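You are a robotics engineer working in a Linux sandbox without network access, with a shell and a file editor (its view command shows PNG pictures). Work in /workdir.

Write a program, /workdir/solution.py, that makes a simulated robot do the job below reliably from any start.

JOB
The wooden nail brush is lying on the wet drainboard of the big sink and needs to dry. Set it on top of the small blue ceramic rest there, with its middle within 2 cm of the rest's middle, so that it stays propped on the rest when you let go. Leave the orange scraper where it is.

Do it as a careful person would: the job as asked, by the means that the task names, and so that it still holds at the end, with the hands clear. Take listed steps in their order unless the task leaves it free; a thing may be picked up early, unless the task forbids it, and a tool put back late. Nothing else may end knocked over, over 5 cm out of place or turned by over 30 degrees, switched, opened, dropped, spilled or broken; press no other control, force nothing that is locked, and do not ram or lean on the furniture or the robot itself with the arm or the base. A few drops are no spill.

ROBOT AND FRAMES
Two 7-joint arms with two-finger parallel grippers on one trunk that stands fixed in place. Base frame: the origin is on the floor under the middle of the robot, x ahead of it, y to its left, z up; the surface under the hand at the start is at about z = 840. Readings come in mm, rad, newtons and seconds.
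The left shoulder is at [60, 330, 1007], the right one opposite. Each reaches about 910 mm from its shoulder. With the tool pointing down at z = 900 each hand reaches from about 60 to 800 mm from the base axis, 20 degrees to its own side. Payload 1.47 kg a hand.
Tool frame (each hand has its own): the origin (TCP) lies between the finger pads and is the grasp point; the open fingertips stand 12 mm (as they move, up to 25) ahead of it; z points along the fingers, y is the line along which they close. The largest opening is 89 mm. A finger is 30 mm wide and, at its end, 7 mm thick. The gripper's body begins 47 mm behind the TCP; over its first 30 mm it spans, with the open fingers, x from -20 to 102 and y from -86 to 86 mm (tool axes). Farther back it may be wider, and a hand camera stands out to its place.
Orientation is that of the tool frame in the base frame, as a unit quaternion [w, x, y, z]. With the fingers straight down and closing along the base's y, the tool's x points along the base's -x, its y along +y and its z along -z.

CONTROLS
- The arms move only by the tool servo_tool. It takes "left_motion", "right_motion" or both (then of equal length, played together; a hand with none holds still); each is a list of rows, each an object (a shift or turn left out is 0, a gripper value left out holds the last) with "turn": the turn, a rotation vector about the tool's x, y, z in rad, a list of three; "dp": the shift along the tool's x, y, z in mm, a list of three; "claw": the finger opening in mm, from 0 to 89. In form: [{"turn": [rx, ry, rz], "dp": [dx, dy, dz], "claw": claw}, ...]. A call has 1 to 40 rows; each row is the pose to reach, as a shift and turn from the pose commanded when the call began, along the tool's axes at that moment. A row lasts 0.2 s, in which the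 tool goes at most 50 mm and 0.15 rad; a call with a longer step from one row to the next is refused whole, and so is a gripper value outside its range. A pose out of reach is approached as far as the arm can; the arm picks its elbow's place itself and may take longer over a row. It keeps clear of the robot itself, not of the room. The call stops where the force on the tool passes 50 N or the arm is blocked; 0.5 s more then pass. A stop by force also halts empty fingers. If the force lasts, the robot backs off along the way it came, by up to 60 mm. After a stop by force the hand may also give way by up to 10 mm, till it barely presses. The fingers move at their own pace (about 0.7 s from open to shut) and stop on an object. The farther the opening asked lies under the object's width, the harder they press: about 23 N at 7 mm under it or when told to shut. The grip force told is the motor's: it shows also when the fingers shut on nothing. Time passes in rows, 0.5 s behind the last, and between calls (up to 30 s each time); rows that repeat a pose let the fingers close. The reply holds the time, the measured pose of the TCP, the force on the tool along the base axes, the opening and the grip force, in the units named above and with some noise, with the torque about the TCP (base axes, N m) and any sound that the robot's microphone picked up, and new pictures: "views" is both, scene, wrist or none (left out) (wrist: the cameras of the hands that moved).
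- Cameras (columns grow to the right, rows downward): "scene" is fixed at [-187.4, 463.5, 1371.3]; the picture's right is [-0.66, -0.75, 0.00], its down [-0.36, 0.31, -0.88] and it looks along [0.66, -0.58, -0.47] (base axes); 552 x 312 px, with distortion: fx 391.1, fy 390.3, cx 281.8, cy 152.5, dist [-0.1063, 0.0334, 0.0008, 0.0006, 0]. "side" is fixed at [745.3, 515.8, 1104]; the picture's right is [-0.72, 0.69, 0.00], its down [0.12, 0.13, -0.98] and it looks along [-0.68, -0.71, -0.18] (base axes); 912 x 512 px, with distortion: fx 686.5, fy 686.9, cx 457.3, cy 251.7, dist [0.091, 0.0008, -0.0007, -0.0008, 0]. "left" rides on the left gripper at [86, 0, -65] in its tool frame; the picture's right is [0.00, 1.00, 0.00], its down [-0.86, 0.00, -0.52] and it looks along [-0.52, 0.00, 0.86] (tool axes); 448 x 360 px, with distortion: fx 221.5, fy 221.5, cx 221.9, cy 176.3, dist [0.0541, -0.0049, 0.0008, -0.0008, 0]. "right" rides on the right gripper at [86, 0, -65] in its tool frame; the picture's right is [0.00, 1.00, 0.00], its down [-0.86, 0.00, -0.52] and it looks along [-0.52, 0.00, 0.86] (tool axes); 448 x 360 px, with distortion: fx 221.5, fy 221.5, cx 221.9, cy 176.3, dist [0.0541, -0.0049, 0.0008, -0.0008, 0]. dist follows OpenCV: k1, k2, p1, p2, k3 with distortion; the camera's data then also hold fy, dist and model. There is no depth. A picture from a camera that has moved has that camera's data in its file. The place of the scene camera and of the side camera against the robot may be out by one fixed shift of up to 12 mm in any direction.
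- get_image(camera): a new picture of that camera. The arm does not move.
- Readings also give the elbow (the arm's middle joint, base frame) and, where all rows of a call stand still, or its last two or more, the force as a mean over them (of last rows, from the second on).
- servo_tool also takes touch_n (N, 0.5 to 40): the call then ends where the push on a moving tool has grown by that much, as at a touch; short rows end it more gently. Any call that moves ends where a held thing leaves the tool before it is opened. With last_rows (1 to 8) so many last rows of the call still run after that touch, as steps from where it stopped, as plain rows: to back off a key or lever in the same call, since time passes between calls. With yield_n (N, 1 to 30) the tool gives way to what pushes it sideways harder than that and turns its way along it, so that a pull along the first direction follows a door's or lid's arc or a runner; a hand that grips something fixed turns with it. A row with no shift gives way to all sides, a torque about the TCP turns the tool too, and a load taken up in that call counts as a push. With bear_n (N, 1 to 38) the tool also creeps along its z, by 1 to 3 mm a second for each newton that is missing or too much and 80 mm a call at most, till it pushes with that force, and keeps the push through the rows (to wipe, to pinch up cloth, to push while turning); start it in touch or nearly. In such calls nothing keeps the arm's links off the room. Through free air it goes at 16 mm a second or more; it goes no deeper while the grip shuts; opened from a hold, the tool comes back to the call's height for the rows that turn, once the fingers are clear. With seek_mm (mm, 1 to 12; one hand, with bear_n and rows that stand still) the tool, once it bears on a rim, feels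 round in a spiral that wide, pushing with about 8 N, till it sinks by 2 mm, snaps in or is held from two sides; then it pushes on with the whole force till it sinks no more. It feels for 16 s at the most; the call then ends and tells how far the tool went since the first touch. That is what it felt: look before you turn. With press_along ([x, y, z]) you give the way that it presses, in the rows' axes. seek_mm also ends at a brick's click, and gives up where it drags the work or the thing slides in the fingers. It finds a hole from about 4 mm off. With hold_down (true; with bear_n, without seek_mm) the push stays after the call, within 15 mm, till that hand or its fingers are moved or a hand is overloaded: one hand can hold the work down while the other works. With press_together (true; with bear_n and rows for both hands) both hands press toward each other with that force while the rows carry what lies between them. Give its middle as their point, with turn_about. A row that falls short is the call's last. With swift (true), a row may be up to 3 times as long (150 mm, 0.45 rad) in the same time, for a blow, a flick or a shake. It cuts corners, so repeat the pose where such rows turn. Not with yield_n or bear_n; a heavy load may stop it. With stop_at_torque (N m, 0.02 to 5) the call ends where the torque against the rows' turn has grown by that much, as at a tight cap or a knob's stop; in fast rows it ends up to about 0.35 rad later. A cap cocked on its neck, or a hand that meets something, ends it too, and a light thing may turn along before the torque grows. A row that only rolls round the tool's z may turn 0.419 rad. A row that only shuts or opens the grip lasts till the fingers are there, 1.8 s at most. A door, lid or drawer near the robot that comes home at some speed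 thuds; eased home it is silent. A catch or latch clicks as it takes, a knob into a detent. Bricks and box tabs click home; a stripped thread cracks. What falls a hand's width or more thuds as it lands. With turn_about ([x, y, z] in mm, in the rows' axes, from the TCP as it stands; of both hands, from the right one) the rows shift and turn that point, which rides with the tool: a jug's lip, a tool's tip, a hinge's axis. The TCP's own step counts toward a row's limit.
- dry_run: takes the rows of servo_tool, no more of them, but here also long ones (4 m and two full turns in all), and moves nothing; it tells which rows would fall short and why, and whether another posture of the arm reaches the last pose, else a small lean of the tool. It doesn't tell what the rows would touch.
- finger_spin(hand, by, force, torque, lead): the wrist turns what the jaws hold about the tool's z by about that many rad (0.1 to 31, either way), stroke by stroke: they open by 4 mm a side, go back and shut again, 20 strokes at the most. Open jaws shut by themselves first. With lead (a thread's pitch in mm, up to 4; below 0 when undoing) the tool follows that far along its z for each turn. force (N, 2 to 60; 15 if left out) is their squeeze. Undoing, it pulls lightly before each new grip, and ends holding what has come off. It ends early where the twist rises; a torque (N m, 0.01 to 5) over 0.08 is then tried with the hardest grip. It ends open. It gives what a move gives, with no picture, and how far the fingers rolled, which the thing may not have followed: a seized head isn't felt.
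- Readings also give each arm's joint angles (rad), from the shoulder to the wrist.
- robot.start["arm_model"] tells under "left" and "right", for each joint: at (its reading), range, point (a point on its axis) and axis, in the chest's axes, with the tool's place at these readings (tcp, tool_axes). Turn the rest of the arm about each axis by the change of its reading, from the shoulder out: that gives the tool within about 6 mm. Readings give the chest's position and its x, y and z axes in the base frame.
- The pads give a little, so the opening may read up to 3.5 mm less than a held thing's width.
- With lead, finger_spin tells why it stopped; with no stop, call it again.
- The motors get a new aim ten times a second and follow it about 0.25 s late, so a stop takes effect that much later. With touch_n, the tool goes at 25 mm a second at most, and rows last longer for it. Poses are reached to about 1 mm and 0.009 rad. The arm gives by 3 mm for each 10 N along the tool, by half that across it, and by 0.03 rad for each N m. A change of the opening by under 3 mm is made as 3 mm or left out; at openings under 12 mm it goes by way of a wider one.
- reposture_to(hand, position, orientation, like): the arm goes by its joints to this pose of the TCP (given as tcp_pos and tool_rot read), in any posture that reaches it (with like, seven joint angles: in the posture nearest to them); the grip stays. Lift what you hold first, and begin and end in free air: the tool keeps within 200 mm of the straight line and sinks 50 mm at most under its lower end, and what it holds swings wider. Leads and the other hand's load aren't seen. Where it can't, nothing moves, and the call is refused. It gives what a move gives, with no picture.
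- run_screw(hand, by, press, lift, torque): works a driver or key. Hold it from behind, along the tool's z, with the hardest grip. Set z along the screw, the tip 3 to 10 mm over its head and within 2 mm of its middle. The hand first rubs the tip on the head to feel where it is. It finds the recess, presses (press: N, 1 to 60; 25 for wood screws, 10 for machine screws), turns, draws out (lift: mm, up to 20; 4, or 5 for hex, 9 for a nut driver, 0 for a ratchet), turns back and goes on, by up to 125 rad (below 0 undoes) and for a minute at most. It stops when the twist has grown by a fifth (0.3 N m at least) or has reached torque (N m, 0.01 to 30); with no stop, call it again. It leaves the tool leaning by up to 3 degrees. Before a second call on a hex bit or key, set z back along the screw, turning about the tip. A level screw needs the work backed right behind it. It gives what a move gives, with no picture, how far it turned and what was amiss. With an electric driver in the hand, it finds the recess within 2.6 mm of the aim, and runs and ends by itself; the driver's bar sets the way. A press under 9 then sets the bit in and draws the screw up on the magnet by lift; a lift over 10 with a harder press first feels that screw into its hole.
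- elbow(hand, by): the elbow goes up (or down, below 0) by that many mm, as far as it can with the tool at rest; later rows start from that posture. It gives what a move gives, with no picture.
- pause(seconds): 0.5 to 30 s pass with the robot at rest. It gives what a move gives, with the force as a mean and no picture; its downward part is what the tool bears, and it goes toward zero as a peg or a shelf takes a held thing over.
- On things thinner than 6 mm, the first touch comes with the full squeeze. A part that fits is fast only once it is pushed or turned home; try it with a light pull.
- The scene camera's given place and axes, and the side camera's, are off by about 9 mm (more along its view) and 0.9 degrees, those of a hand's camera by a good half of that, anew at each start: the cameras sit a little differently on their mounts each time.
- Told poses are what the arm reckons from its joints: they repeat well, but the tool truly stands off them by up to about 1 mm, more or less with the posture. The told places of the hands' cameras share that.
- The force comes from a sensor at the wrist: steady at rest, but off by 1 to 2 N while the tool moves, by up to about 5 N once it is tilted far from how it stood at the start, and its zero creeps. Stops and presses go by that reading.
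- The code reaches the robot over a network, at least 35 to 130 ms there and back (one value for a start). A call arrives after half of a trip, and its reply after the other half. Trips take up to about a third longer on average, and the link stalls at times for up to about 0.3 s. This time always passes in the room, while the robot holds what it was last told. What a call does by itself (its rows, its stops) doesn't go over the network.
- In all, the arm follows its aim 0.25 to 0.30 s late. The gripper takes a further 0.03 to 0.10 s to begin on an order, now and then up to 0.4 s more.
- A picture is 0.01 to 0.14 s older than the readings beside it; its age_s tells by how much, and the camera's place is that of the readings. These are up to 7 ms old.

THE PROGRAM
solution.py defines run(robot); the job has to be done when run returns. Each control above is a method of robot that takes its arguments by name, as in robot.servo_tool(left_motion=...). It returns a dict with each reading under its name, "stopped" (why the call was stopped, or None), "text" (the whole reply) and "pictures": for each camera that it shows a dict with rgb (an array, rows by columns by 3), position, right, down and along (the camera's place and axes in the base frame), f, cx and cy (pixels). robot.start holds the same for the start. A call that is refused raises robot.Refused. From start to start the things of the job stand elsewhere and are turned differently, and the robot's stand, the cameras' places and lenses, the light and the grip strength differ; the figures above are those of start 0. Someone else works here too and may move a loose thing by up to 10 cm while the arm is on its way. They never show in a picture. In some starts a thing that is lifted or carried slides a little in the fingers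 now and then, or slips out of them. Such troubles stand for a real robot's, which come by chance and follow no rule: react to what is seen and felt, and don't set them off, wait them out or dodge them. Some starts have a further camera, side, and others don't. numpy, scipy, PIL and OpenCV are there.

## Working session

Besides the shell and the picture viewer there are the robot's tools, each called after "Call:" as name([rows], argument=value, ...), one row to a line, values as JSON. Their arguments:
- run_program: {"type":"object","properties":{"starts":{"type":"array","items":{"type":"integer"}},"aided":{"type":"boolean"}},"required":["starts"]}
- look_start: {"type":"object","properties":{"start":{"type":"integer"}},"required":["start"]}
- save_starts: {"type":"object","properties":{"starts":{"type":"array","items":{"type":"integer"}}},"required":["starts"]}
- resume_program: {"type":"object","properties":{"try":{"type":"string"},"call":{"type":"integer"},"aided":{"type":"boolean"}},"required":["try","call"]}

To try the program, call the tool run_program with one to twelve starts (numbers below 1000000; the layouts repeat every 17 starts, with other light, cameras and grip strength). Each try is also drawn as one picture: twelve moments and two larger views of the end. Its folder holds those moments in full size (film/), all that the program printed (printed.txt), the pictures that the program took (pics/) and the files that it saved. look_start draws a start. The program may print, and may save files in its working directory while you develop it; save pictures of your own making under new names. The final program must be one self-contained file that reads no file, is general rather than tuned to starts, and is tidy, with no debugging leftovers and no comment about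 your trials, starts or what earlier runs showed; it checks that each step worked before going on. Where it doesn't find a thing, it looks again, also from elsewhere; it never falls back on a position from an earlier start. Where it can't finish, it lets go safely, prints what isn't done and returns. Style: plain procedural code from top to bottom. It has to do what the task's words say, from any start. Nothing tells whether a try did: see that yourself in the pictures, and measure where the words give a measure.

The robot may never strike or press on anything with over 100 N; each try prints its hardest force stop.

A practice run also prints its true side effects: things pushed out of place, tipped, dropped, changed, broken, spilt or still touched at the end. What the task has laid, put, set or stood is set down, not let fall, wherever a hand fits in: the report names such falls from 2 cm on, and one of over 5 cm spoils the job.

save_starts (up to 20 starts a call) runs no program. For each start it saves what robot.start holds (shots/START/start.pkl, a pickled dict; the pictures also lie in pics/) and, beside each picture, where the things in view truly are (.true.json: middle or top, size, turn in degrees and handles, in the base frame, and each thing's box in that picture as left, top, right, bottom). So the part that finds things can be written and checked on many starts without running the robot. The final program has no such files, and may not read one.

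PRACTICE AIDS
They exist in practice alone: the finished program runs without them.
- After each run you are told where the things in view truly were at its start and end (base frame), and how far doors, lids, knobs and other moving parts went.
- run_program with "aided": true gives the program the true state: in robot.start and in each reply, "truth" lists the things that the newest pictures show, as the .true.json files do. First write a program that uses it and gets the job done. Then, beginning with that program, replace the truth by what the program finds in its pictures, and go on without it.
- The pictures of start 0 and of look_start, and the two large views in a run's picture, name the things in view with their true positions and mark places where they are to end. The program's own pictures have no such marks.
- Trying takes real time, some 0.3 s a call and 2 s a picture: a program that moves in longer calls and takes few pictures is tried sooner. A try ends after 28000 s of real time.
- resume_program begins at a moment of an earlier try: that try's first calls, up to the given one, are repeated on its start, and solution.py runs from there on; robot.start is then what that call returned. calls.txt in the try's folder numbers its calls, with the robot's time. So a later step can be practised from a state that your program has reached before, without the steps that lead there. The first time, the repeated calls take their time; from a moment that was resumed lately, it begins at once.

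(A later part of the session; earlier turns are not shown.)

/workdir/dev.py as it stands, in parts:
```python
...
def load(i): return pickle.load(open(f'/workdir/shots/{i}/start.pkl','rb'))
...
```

View /workdir/v/o.png

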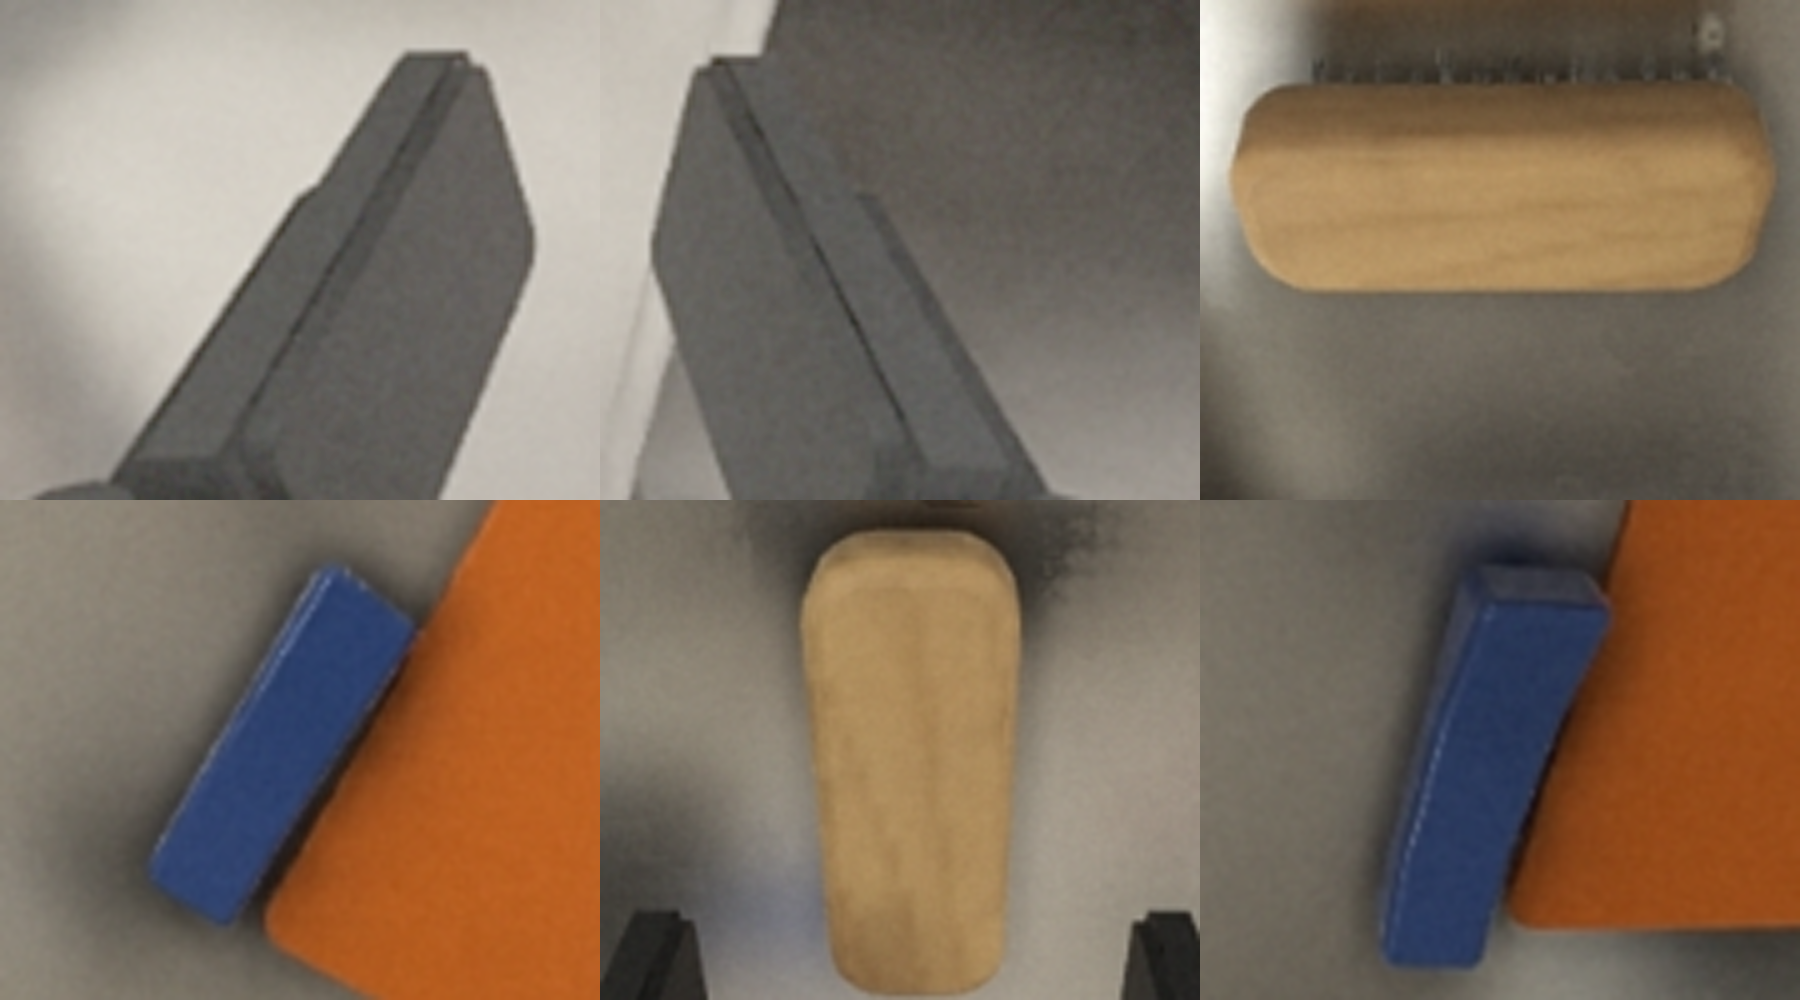

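```bash
cd /workdir; cat > core.py <<'E'
import cv2
import numpy as np
from scipy.ndimage import map_coordinates
from scipy.optimize import least_squares
from scipy.spatial.transform import Rotation


def frame(position=(0, 0, 0), turn=(0, 0, 0)):
    T = np.eye(4)
    T[:3, :3] = Rotation.from_rotvec(turn).as_matrix()
    T[:3, 3] = position
    return T

def apply(T, points):
    return np.asarray(points, float) @ T[:3, :3].T + T[:3, 3]

inv = np.linalg.inv

def told_camera(picture):
    T = np.eye(4)
    axes = np.array([picture["right"], picture["down"], picture["along"]], float).T
    T[:3, :3] = Rotation.from_matrix(axes).as_matrix()
    T[:3, 3] = picture["position"]
    return T

def project(view, points):
    """points in camera axes"""
    z = np.maximum(points[..., 2], 5.0)
    x, y = points[..., 0] / z, points[..., 1] / z
    k1, k2, p1, p2, k3 = view["dist"]
    r = np.minimum(x * x + y * y, 2.5)
    gain = 1 + r * (k1 + r * (k2 + r * k3))
    u = x * gain + 2 * p1 * x * y + p2 * (r + 2 * x * x)
    v = y * gain + 2 * p2 * x * y + p1 * (r + 2 * y * y)
    return np.stack([view["f"] * u + view["cx"], view["fy"] * v + view["cy"]], -1)

def ramp(x, low, high):
    return np.clip((x - low) / (high - low), 0, 1)

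def make_view(picture):
    view = dict(picture)
    view["pose"] = told_camera(picture)
    rgb = picture["rgb"].astype(np.float32)
    view["image"] = cv2.GaussianBlur(rgb, (0, 0), 0.7)
    log = np.log(view["image"] + 8)
    red, yellow, light = log[..., 0] - log[..., 1], log[..., 1] - log[..., 2], view["image"].mean(-1)
    steel = (light > np.percentile(light, 45)) & (light < 240) & (abs(red) < 0.2) & (abs(yellow) < 0.25)
    red, yellow = red - np.median(red[steel]), yellow - np.median(yellow[steel])
    light = light / np.median(light[steel])
    view["red"],view["yellow"],view["light"]=red,yellow,light
    view["wood"] = ramp(yellow, 0.10, 0.22) * ramp(red, 0.42, 0.32) * ramp(light, 0.25, 0.4)
    view["blue"] = ramp(-red - yellow, 0.25, 0.65) * ramp(light, 0.10, 0.2)
    view["dark"] = ramp(light, 0.55, 0.33)
    return view

def sample(image, pixels):
    return map_coordinates(image, [pixels[..., 1], pixels[..., 0]], order=1, mode="nearest")

def hull_of(pixels):
    return cv2.convexHull(pixels.astype(np.float32), returnPoints=False)[:, 0]

def covered(corners, pixels, margin):
    a = corners[hull_of(corners)]
    along = np.roll(a, -1, 0) - a
    out = along[:, ::-1] * [1, -1] / (np.linalg.norm(along, axis=1, keepdims=True) + 1e-9)
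    return (pixels @ out.T - (a * out).sum(1)).max(1) < margin

def outline(view, shape, T, spacing=2.0):
    """T: shape -> camera.  returns part, i, j, t, normals"""
    corners = [project(view, apply(T, part)) for part in shape]
    idx, normals = [], []
    base = 0
    for k, part in enumerate(shape):
        ring = hull_of(corners[k]); nxt = np.roll(ring, -1)
        along = corners[k][nxt] - corners[k][ring]
        length = np.linalg.norm(along, axis=1) + 1e-9
        ends = np.cumsum(length)
        s = np.arange(spacing / 2, ends[-1], spacing)
        side = np.searchsorted(ends, s)
        t = 1 - (ends[side] - s) / length[side]
        normal = (along[:, ::-1] * [1, -1] / length[:, None])[side]
        px = corners[k][ring[side]] + t[:, None] * along[side]
        free = np.ones(len(s), bool)
        for j, other in enumerate(corners):
            if j != k:
                free &= ~covered(other, px + 0.5 * normal, 0)
        idx.append(np.c_[base + ring[side], base + nxt[side], t][free]); normals.append(normal[free])
        base += len(part)
    return np.vstack(idx), np.vstack(normals)

def pts(shape, idx):
    P = np.vstack(shape); t = idx[:, 2:]
    return P[idx[:, 0].astype(int)] * (1 - t) + P[idx[:, 1].astype(int)] * t

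def find_edges(view, colour, pixels, normals, reach):
    steps = np.arange(-reach - 2, reach + 2.1, 0.5)
    rays = pixels[:, None] + steps[:, None] * normals[:, None]
    like = sample(view[colour], rays)
    shade = np.stack([sample(view["image"][..., c], rays) for c in range(3)], -1)
    slope = np.linalg.norm(shade[:, 2:] - shade[:, :-2], axis=2)[:, 3:-3]
    fall = np.clip(like[:, :-8] - like[:, 8:], 0, 1)
    score = slope * ramp(fall, 0.2, 0.6)
    best = np.clip(score.argmax(1), 1, score.shape[1] - 2)
    row = np.arange(len(best))
    a, b, c = slope[row, best - 1], slope[row, best], slope[row, best + 1]
    offset = steps[4:-4][best] + 0.5 * np.clip(0.5 * (c - a) / np.maximum(2 * b - a - c, 1e-3), -1, 1)
    h, w = view["image"].shape[:2]
    edge = pixels + offset[:, None] * normals
    inside = (edge > 3).all(1) & (edge < [w - 4, h - 4]).all(1)
    return edge, inside & (score[row, best] > 5)

def wood_shape(L=47.5, W=18, H=10, r=11, c=4):
    P = []
    for a in np.radians(np.arange(0, 360, 15) + 7.5):
        for b in np.radians([-90, -60, -30, -0.1, 0.1, 30, 60, 90]):
            q = r - c + c * np.cos(b)
            P.append([np.sign(np.cos(a)) * (L - r) + q * np.cos(a), np.sign(np.sin(a)) * (W - r) + q * np.sin(a), np.sign(b) * (H - c) + c * np.sin(b)])
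    return [np.array(P)]

def rest_shape(L=26, W=8, H=15, m=10, hm=10, Lb=24, Wb=8):
    def piece(s0, h0, b0, s1, h1, b1):
        return np.array([p for y in (-1, 1) for p in ([s0, y * W, h0], [s1, y * W, h1], [b0, y * Wb, 0], [b1, y * Wb, 0])], float)
    return [piece(-L, H, -Lb, -m, hm, -m), piece(-m, hm, -m, m, hm, m), piece(m, hm, m, L, H, Lb)]
E
cat > calib.py <<'E'
from core import *
import pickle
data={}
for i in (0,2,10,13):
    T,log=pickle.load(open(f'runs/003_start{i}/log.pkl','rb'))
    data[i]=(T,[(l[0],l[1],make_view(l[2])) for l in log[:17]])
ids=list(data)
w0=np.array([47.5,18,10,11,4,24.]); r0=np.array([26,8,15,10,10,24,8.])
def unpack(x):
    w=w0+x[:6]; r=r0+x[6:13]; per=x[13:].reshape(len(ids),12); out={}
    for i,p in zip(ids,per):
        T=data[i][0]; b=T['nail brush']; c=T['chopstick rest']
        out[i]=(frame(p[:3],p[3:6]/100),frame([b['centre'][0]+p[6],b['centre'][1]+p[7],840+w[5]],[0,0,np.radians(b['yaw']+p[8])]),frame([c['centre'][0]+p[9],c['centre'][1]+p[10],840],[0,0,np.radians(c['yaw']+p[11])]))
    return (wood_shape(*w[:5]),rest_shape(*r)),out
x=np.zeros(13+12*len(ids))
sig=np.r_[[1,1,2,3,3,2],[1,1,.5,4,2,2,1],np.tile([5,5,5,.8,.8,.8,.4,.4,.4,.4,.4,.4],len(ids))]
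for reach in (12,8,4,3,2):
    sh,out=unpack(x); obs=[]
    for i in ids:
        for k,(tag,r,v) in enumerate(data[i][1]):
            for j,col in enumerate(('wood','blue')):
                if tag!=('brush','rest')[j]: continue
                T=inv(v['pose']@out[i][0])@out[i][1+j]
                idx,n=outline(v,sh[j],T); e,ok=find_edges(v,col,project(v,apply(T,pts(sh[j],idx))),n,reach)
                obs.append((i,k,j,v,idx[ok],n[ok],e[ok],ok.mean()))
    def res(x,split=False):
        sh,out=unpack(x); R=[]
        for i,k,j,v,idx,n,e,_ in obs:
            T=inv(v['pose']@out[i][0])@out[i][1+j]
            R.append(((project(v,apply(T,pts(sh[j],idx)))-e)*n).sum(1))
        if split: return R
        R=np.concatenate(R); s=max(reach/6,.5)
        return np.r_[np.sign(R)*np.sqrt(np.log1p((R/s)**2))*.4,x/sig]
    x=least_squares(res,x,max_nfev=8).x
    print(reach,np.round(w0+x[:6],2),np.round(r0+x[6:13],2))
print(np.round(x[13:].reshape(-1,12),2))
R=res(x,True)
for i in ids: print(i,[(o[2],round(o[7],2),round(float(np.median(abs(r))),2)) for o,r in zip(obs,R) if o[0]==i and len(r)])
pickle.dump(unpack(x)[1],open('calib.pkl','wb'))
E
time python3 calib.py 2>&1 | sed 's/np.float64//g'
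```

```text
12 [47.37 18.02  9.92 13.    3.9  23.77] [25.21  7.77 14.37 10.44  8.75 21.48  7.38]
8 [47.48 17.99  9.72 12.54  3.44 23.71] [25.29  7.81 13.93 10.68  8.57 19.52  7.3 ]
4 [47.59 18.01  9.62 12.56  3.28 23.61] [25.37  7.87 13.48 10.5   8.21 19.38  7.11]
3 [47.6  18.01  9.59 12.55  3.23 23.55] [25.44  7.87 13.23 10.86  8.17 19.45  7.06]
2 [47.61 18.02  9.58 12.54  3.2  23.53] [25.46  7.86 13.19 11.06  8.18 19.5   7.09]
[[ 0.25 -1.05 11.69  0.38  1.28  0.86 -0.41  0.25 -0.17 -0.22  0.22  0.  ]
 [ 3.8  -0.84 -7.97 -0.07 -1.32  0.11 -0.13  0.12 -0.07 -0.16  0.06  0.15]
 [-0.75 -3.63 -2.79 -0.82 -0.22 -0.    0.57 -0.49 -0.1   0.63 -0.06  0.07]
 [-4.37 -1.48  0.61  0.14  0.06  0.75  0.18 -0.29 -0.15  0.09 -0.51  0.05]]
0 [(0, (1.0), 0.27), (1, (0.98), 0.32), (0, (1.0), 0.24), (1, (0.98), 0.32), (0, (1.0), 0.17), (1, (0.98), 0.42), (0, (1.0), 0.16), (1, (0.98), 0.29), (0, (1.0), 0.2), (1, (0.98), 0.56), (0, (0.97), 0.25), (1, (0.97), 0.51), (0, (1.0), 0.17), (1, (0.65), 0.29), (0, (0.99), 0.21), (1, (0.98), 0.26)]
2 [(0, (1.0), 0.1), (1, (0.98), 0.51), (0, (1.0), 0.2), (1, (0.99), 0.52), (0, (1.0), 0.22), (1, (0.99), 0.82), (0, (1.0), 0.24), (1, (0.99), 0.72), (0, (0.99), 0.26), (1, (0.99), 0.58), (0, (0.94), 0.18), (1, (0.55), 0.43), (0, (1.0), 0.13), (1, (0.94), 0.37), (0, (1.0), 0.2), (1, (0.97), 0.33)]
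10 [(0, (1.0), 0.19), (1, (1.0), 0.27), (0, (1.0), 0.2), (1, (0.99), 0.5), (0, (0.99), 0.35), (1, (0.98), 0.52), (0, (1.0), 0.23), (1, (0.99), 0.27), (0, (1.0), 0.24), (1, (0.99), 0.25), (0, (0.97), 0.25), (1, (0.98), 0.9), (0, (0.99), 0.21), (1, (0.75), 0.32), (0, (1.0), 0.18), (1, (0.97), 0.25)]
13 [(0, (1.0), 0.34), (1, (0.98), 0.38), (0, (1.0), 0.13), (1, (0.99), 0.31), (0, (1.0), 0.15), (1, (0.99), 0.35), (0, (0.99), 0.2), (1, (0.98), 0.48), (0, (1.0), 0.36), (1, (0.99), 0.84), (0, (0.9), 0.27), (1, (0.99), 0.3), (0, (1.0), 0.14), (1, (0.66), 0.47), (0, (1.0), 0.13), (1, (0.93), 0.7)]
real	0m19.466s
user	0m25.060s
sys	0m0.725s
```

```bash
cd /workdir; cat > ov.py <<'E'
from core import *
import pickle
out=pickle.load(open('calib.pkl','rb'))
sh=rest_shape(26,8,14.5,10,9.5,24,8)
rows=[]
for i in (0,2,10,13):
    T,log=pickle.load(open(f'runs/003_start{i}/log.pkl','rb')); row=[]
    for k in (2,6,8,10,14,16):
        v=make_view(log[k][2]); T=inv(v['pose']@out[i][0])@out[i][2]
        c=project(v,T[:3,3]); x,y=int(max(0,c[0]-50)),int(max(0,c[1]-50))
        im=cv2.resize(log[k][2]['rgb'][y:y+100,x:x+100],(300,300),interpolation=cv2.INTER_CUBIC)
        idx,n=outline(v,sh,T,4); px=project(v,apply(T,pts(sh,idx))); e,ok=find_edges(v,'blue',px,n,3)
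        for p in px: cv2.circle(im,tuple(np.round((p-[x,y]+.5)*3-.5).astype(int)),1,(0,255,0),-1)
        for p in e[ok]: cv2.circle(im,tuple(np.round((p-[x,y]+.5)*3-.5).astype(int)),1,(255,0,0),-1)
        row.append(im)
    rows.append(np.hstack(row))
cv2.imwrite('v/o.png',np.vstack(rows)[...,::-1])
E
python3 ov.py
```

```text
(no output)
```

View /workdir/v/o.png

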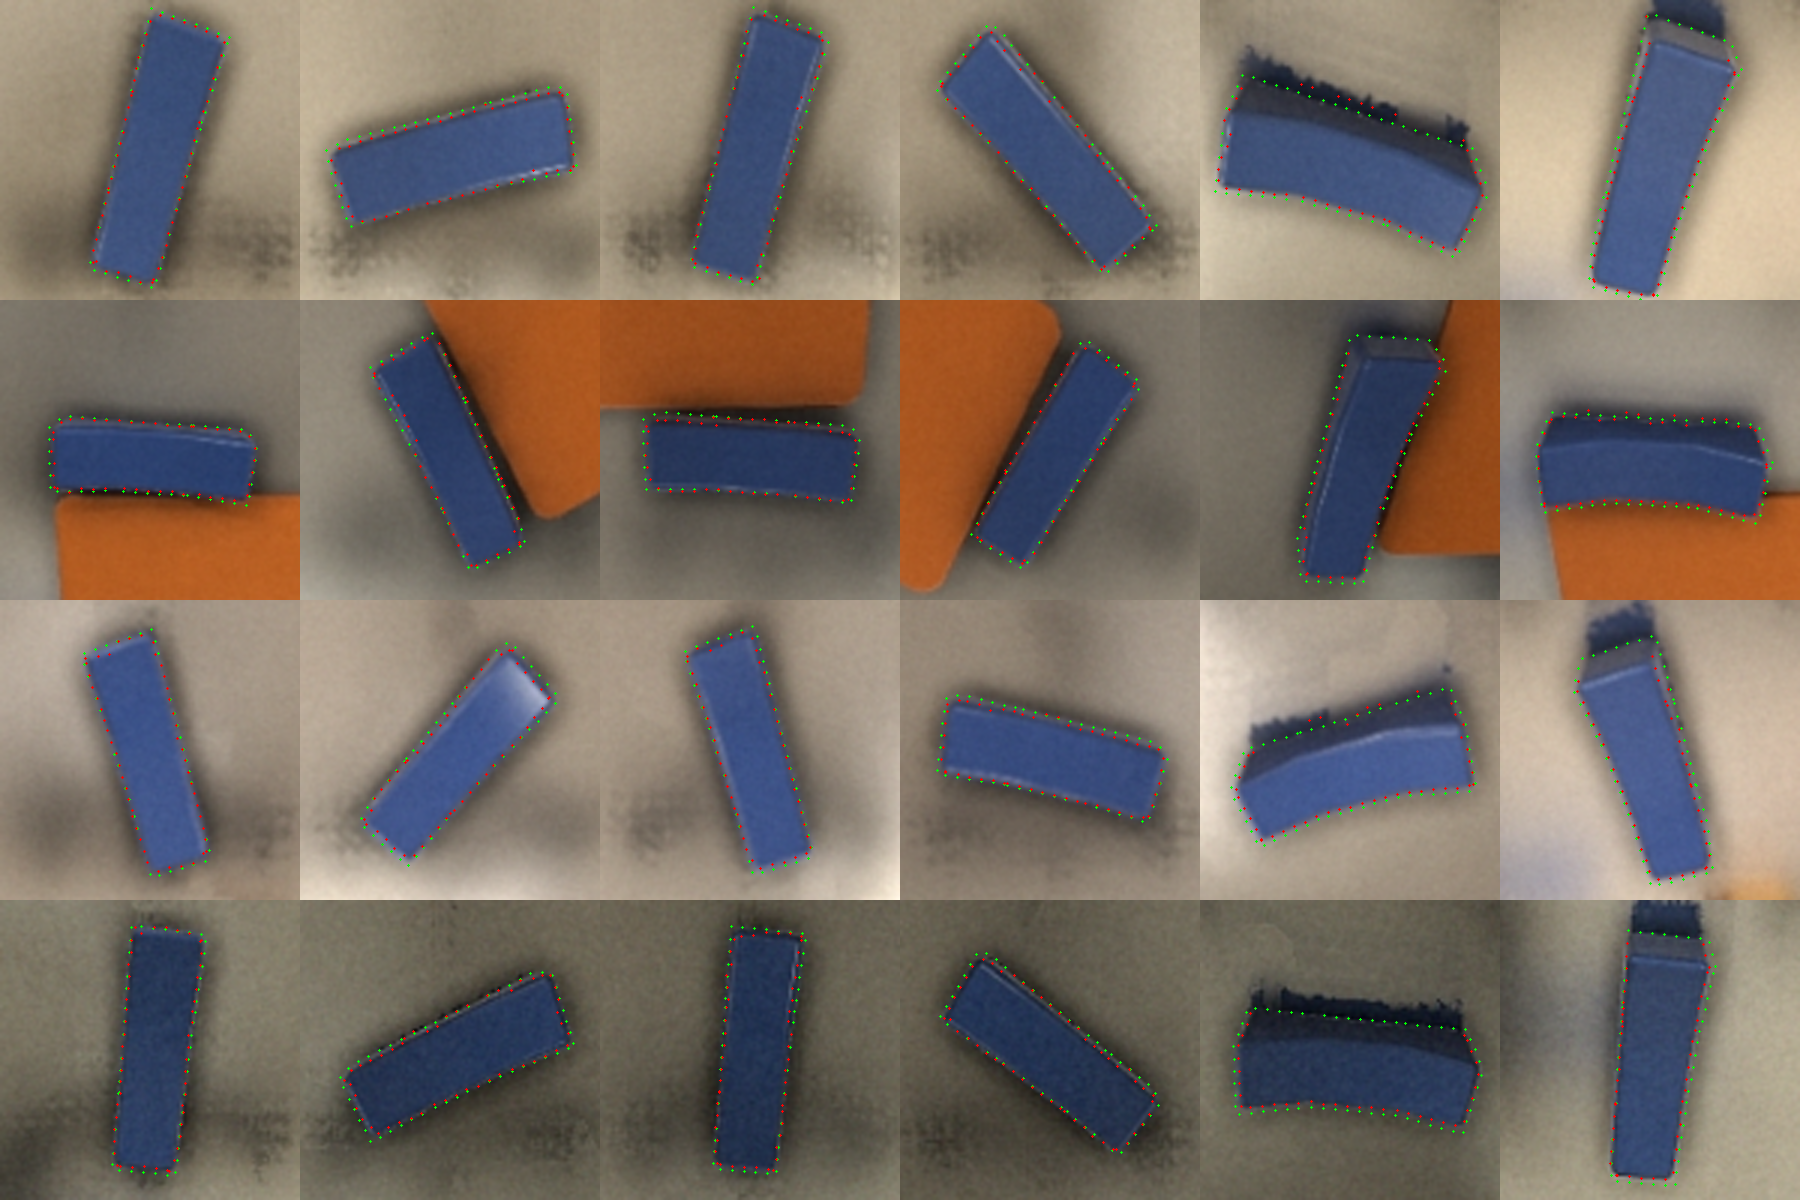

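```bash
cd /workdir; cat > calibf.py <<'E'
from core import *
import pickle
out=pickle.load(open('calib.pkl','rb'))
def tool(r,h='right'):
    q=r[h+'_tool_rot']; T=np.eye(4); T[:3,:3]=Rotation.from_quat([q[1],q[2],q[3],q[0]]).as_matrix(); T[:3,3]=r[h+'_tcp_pos']; return T
def box(x,y,z): return np.array([[a,b,c] for a in x for b in y for c in z],float)
def fingers(p):
    P=[]
    for s in (-1,1):
        P+= [box((p[0],p[1]),(s*p[2],s*47),(-40,p[3])),box((p[4],p[5]),(s*p[6],s*p[7]),(-40,p[8])),box((p[4],p[9]),(s*47,s*p[10]),(-40,p[11]))]
    return P
f0=np.array([-14,14,44.4,11.5,-15,15,46.4,51.4,12.4,13,54.5,-4])
views=[]
for i in out:
    T,log=pickle.load(open(f'runs/003_start{i}/log.pkl','rb'))
    for k in (0,1,2,3,4,6,8):
        v=make_view(log[k][2]); M=inv(tool(log[k][1]))@v['pose']; views.append((i,v,M,log[k][2]['rgb']))
        if i==0: print(np.round(M[:3].ravel(),3),log[k][1]['right_gripper_width'])
x=f0.copy()
for reach in (6,4,3,2):
    obs=[]; sh=fingers(x)
    for i,v,M,_ in views:
        T=inv(M@out[i][0]); idx,n=outline(v,sh,T); P=pts(sh,idx); e,ok=find_edges(v,'dark',project(v,apply(T,P)),n,reach); ok&=P[:,2]>-22
        obs.append((v,T,idx[ok],n[ok],e[ok]))
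    def res(x,split=False):
        sh=fingers(x); R=[((project(v,apply(T,pts(sh,idx)))-e)*n).sum(1) for v,T,idx,n,e in obs]
        if split: return R
        R=np.concatenate(R); return np.r_[np.sign(R)*np.sqrt(np.log1p((R/1.)**2))*.2,(x-f0)/1.]
    x=least_squares(res,x).x; print(np.round(x,2))
print([(len(r),round(float(np.median(abs(r))),2)) for r in res(x,True)])
sh=fingers(x); ims=[]
for i,v,M,rgb in views:
    m=np.zeros(6)
    for reach in (30,16,8,4,2):
        T=inv(M@frame(m[:3],m[3:]/100)); idx,n=outline(v,sh,T); P=pts(sh,idx); e,ok=find_edges(v,'dark',project(v,apply(T,P)),n,reach); ok&=P[:,2]>-22
        def res(m):
            R=((project(v,apply(inv(M@frame(m[:3],m[3:]/100)),P[ok]))-e[ok])*n[ok]).sum(1)/max(.7,reach/5)
            return np.r_[np.sign(R)*np.sqrt(np.log1p(R**2))*.5,m/[5,5,8,.8,.8,.8]]
        m=least_squares(res,m).x
    C=M@frame(m[:3],m[3:]/100); Ct=M@out[i][0]
    q=np.array([[0,0,30],[60,0,100],[0,0,200.]])
    print(i,ok.sum(),np.round(m,2),np.round(apply(C@inv(Ct),q)-q,1).tolist())
    im=cv2.resize(rgb[200:],None,fx=2,fy=2)
    for p in project(v,apply(inv(C),P[ok])): cv2.circle(im,tuple(np.round((p-[0,200]+.5)*2-.5).astype(int)),1,(0,255,0),-1)
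    ims.append(im)
cv2.imwrite('v/o.png',np.vstack([np.hstack([ims[0],ims[7]]),np.hstack([ims[15],ims[22]])])[...,::-1])
E
python3 calibf.py
```

```text
[ 1.00e-03 -8.56e-01 -5.17e-01  8.70e+01  1.00e+00  1.00e-03  1.00e-03
  5.00e-01 -0.00e+00 -5.17e-01  8.56e-01 -6.35e+01] 88.8
[ 1.00e-03 -8.56e-01 -5.17e-01  8.66e+01  1.00e+00  1.00e-03  1.00e-03
  4.00e-01 -0.00e+00 -5.17e-01  8.56e-01 -6.37e+01] 88.8
[ 1.00e-03 -8.56e-01 -5.17e-01  8.65e+01  1.00e+00  1.00e-03  1.00e-03
  4.00e-01 -0.00e+00 -5.17e-01  8.56e-01 -6.38e+01] 88.8
[ 2.0000e-03 -8.5600e-01 -5.1700e-01  8.6822e+01  1.0000e+00  1.0000e-03
  2.0000e-03 -2.1000e-02 -1.0000e-03 -5.1700e-01  8.5600e-01 -6.3474e+01] 88.8
[ 1.0000e-03 -8.5700e-01 -5.1600e-01  8.6569e+01  1.0000e+00  1.0000e-03
  1.0000e-03 -5.0000e-02 -1.0000e-03 -5.1600e-01  8.5700e-01 -6.3864e+01] 88.8
[ 1.0000e-03 -8.5600e-01 -5.1700e-01  8.6318e+01  1.0000e+00  2.0000e-03
 -0.0000e+00 -1.8900e-01  1.0000e-03 -5.1700e-01  8.5600e-01 -6.3729e+01] 88.8
[ 2.0000e-03 -8.5600e-01 -5.1600e-01  8.5971e+01  1.0000e+00  2.0000e-03
  1.0000e-03 -6.5500e-01 -0.0000e+00 -5.1600e-01  8.5600e-01 -6.3970e+01] 88.8
[-14.85  13.27  44.62  11.32 -15.    14.42  46.33  52.3   11.55  12.36
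  55.1   -3.1 ]
[-14.88  13.29  44.61  11.32 -15.    14.42  46.13  52.37  11.54  12.31
  55.14  -3.15]
[-14.88  13.28  44.62  11.33 -15.    14.43  46.13  52.38  11.52  12.29
  55.16  -3.21]
[-14.89  13.29  44.62  11.33 -15.    14.44  46.13  52.38  11.52  12.32
  55.15  -3.23]
[(296, 0.45), (310, 0.54), (205, 0.52), (310, 1.1), (324, 1.22), (279, 1.45), (224, 1.66), (204, 0.47), (213, 0.4), (206, 1.09), (245, 0.42), (251, 0.18), (247, 0.5), (192, 1.07), (246, 0.32), (177, 0.18), (194, 0.59), (273, 0.32), (274, 0.83), (264, 1.66), (248, 1.99), (232, 1.99), (249, 1.22), (268, 1.67), (276, 1.14), (288, 0.95), (260, 1.32), (260, 0.55)]
0 296 [ 0.28 -1.99 12.08 -0.74  1.02  0.34] [[-0.3, -0.1, -0.1], [-1.1, -0.6, 0.6], [-2.2, -0.9, -0.1]]
0 310 [ 0.58 -2.46 12.12 -0.82  0.91  0.44] [[-0.0, 0.0, 0.1], [-0.9, -0.4, 0.8], [-2.1, -0.9, 0.1]]
0 138 [ 7.84 -5.4   0.39 -0.02 -0.26 -0.62] [[9.2, 6.2, -7.8], [8.9, 4.5, -7.6], [8.5, 2.7, -7.8]]
0 311 [ 0.96 -2.22 12.04 -0.88  0.85  0.49] [[-0.2, 0.3, -0.1], [-1.1, -0.1, 0.6], [-2.4, -0.6, -0.1]]
0 340 [ 1.04 -2.65 12.22 -1.07  0.82  0.47] [[-0.1, 0.4, 0.1], [-1.1, -0.1, 0.9], [-2.6, -0.6, 0.1]]
0 336 [ 1.01 -2.92 12.07 -1.06  1.11  0.5 ] [[0.2, 0.7, 0.1], [-0.8, 0.3, 1.0], [-2.2, 0.1, 0.1]]
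0 336 [ 1.27 -3.24 12.03 -1.    1.12  0.46] [[0.6, 0.9, 0.3], [-0.4, 0.5, 1.1], [-1.8, 0.4, 0.3]]
2 203 [ 2.05 -0.98 -7.85  0.06 -0.39 -0.51] [[0.2, -0.3, 0.3], [0.3, -0.6, 0.2], [0.4, 0.5, 0.3]]
2 212 [ 2.51 -0.6  -8.03  0.01 -0.67 -0.33] [[-0.1, -0.3, -0.1], [-0.1, -0.5, -0.1], [0.0, 0.3, -0.1]]
2 206 [ 1.68 -0.76 -7.97  0.08 -0.31 -0.39] [[0.1, -0.7, 0.1], [0.2, -0.8, 0.0], [0.3, 0.4, 0.1]]
2 244 [ 2.53 -0.42 -7.94  0.17 -0.37 -0.3 ] [[-0.2, 0.1, 0.1], [0.0, 0.0, -0.1], [0.3, 1.1, 0.0]]
2 249 [ 2.31 -0.47 -8.02  0.21 -0.33 -0.35] [[-0.0, -0.1, 0.0], [0.2, -0.2, -0.1], [0.5, 1.0, 0.0]]
2 249 [ 2.56 -0.6  -7.96  0.12 -0.28 -0.23] [[-0.0, 0.2, 0.1], [0.1, 0.2, -0.0], [0.3, 1.5, 0.1]]
2 190 [ 2.65 -1.05 -8.56  0.22 -0.29 -0.28] [[0.8, 0.3, -0.1], [1.0, 0.3, -0.3], [1.3, 1.5, -0.1]]
10 246 [-0.65 -3.13 -3.24 -0.15 -0.51 -0.44] [[0.4, -0.1, -0.0], [0.9, -0.6, -0.4], [1.6, -0.9, -0.0]]
10 175 [-0.45 -2.22 -4.12  0.44  0.06  0.75] [[0.7, 0.5, -0.7], [1.5, 1.2, -1.5], [2.8, 1.5, -0.8]]
10 194 [-1.17 -3.09 -2.82  0.01 -0.08 -0.7 ] [[0.3, -0.0, 0.4], [0.9, -0.6, -0.1], [1.8, -0.4, 0.4]]
10 275 [-0.48 -3.21 -2.56 -0.19 -0.67 -0.49] [[0.1, -0.2, 0.5], [0.6, -0.7, 0.2], [1.2, -1.3, 0.5]]
10 274 [-0.17 -2.97 -2.82 -0.26 -0.7  -0.56] [[-0.0, 0.1, 0.1], [0.4, -0.5, -0.2], [0.9, -1.1, 0.1]]
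10 277 [ 0.28 -3.19 -2.64 -0.22 -0.53 -0.21] [[0.1, 0.7, 0.4], [0.5, 0.4, 0.1], [1.1, 0.1, 0.4]]
10 271 [ 0.31 -3.01 -3.01 -0.12 -0.34 -0.47] [[0.2, 1.0, 0.1], [0.7, 0.6, -0.3], [1.4, 0.4, 0.1]]
13 254 [-2.62 -1.21 -0.    0.03 -0.82  0.37] [[-0.0, 0.8, -0.7], [-0.1, 0.2, -0.7], [-0.2, -0.8, -0.7]]
13 253 [-3.5  -1.32  0.17  0.04 -0.49  0.23] [[0.0, 0.3, -0.5], [-0.1, -0.3, -0.5], [-0.2, -0.9, -0.5]]
13 288 [-2.82 -1.67 -0.08 -0.15 -0.88  0.23] [[0.2, 0.5, -0.7], [0.0, -0.2, -0.5], [-0.3, -1.3, -0.7]]
13 272 [-3.11 -1.72  0.05 -0.07 -0.72  0.49] [[0.3, 0.4, -0.5], [0.1, -0.1, -0.4], [-0.1, -1.0, -0.5]]
13 286 [-3.35 -1.74 -0.04 -0.2  -0.66  0.37] [[0.3, 0.2, -0.7], [0.0, -0.3, -0.5], [-0.3, -1.1, -0.7]]
13 260 [-3.04 -1.63 -0.09 -0.03 -0.82  0.27] [[0.3, 0.4, -0.6], [0.2, -0.3, -0.5], [0.1, -1.3, -0.6]]
13 261 [-3.58 -1.51  0.28  0.08 -0.54  0.46] [[0.1, 0.1, -0.3], [0.1, -0.3, -0.3], [0.0, -1.0, -0.3]]
```

View /workdir/v/o.png

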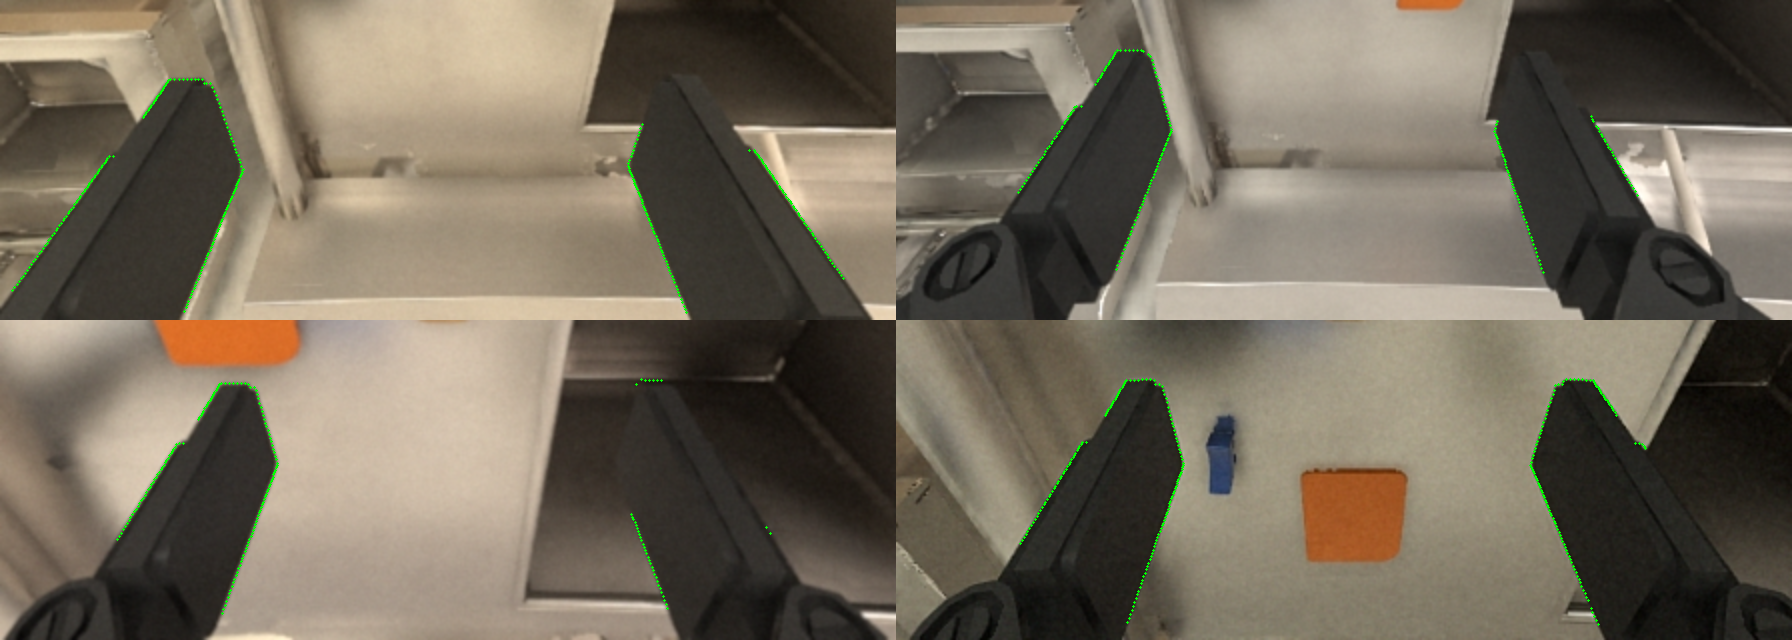

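```bash
cd /workdir; cat > ob.py <<'E'
from core import *
import pickle
out=pickle.load(open('calib.pkl','rb'))
T,log=pickle.load(open(f'runs/003_start0/log.pkl','rb')); ims=[]
for k in (0,2,10):
    v=make_view(log[k][2]); C=v['pose']@out[0][0]
    X,Y=np.meshgrid(np.arange(1000,180,-1.),np.arange(400,-260,-1.),indexing='ij')
    u=project(v,apply(inv(C),np.stack([X,Y,X*0+840],-1))).astype(np.float32)
    o=cv2.remap(log[k][2]['rgb'],u[...,0],u[...,1],cv2.INTER_CUBIC)
    for x in range(200,1000,20):
        cv2.line(o,(150,1000-x),(150+(12 if x%100==0 else 5),1000-x),(0,255,0))
        if x%100==0: cv2.putText(o,str(x),(110,1000-x+4),0,.45,(0,255,0))
    for y in range(-240,400,20):
        cv2.line(o,(400-y,600),(400-y,600+(12 if y%100==0 else 5)),(0,255,0))
        if y%100==0: cv2.putText(o,str(y),(400-y-12,630),0,.45,(0,255,0))
    ims.append(o)
cv2.imwrite('v/o.png',np.hstack(ims)[...,::-1])
E
python3 ob.py
```

```text
(no output)
```

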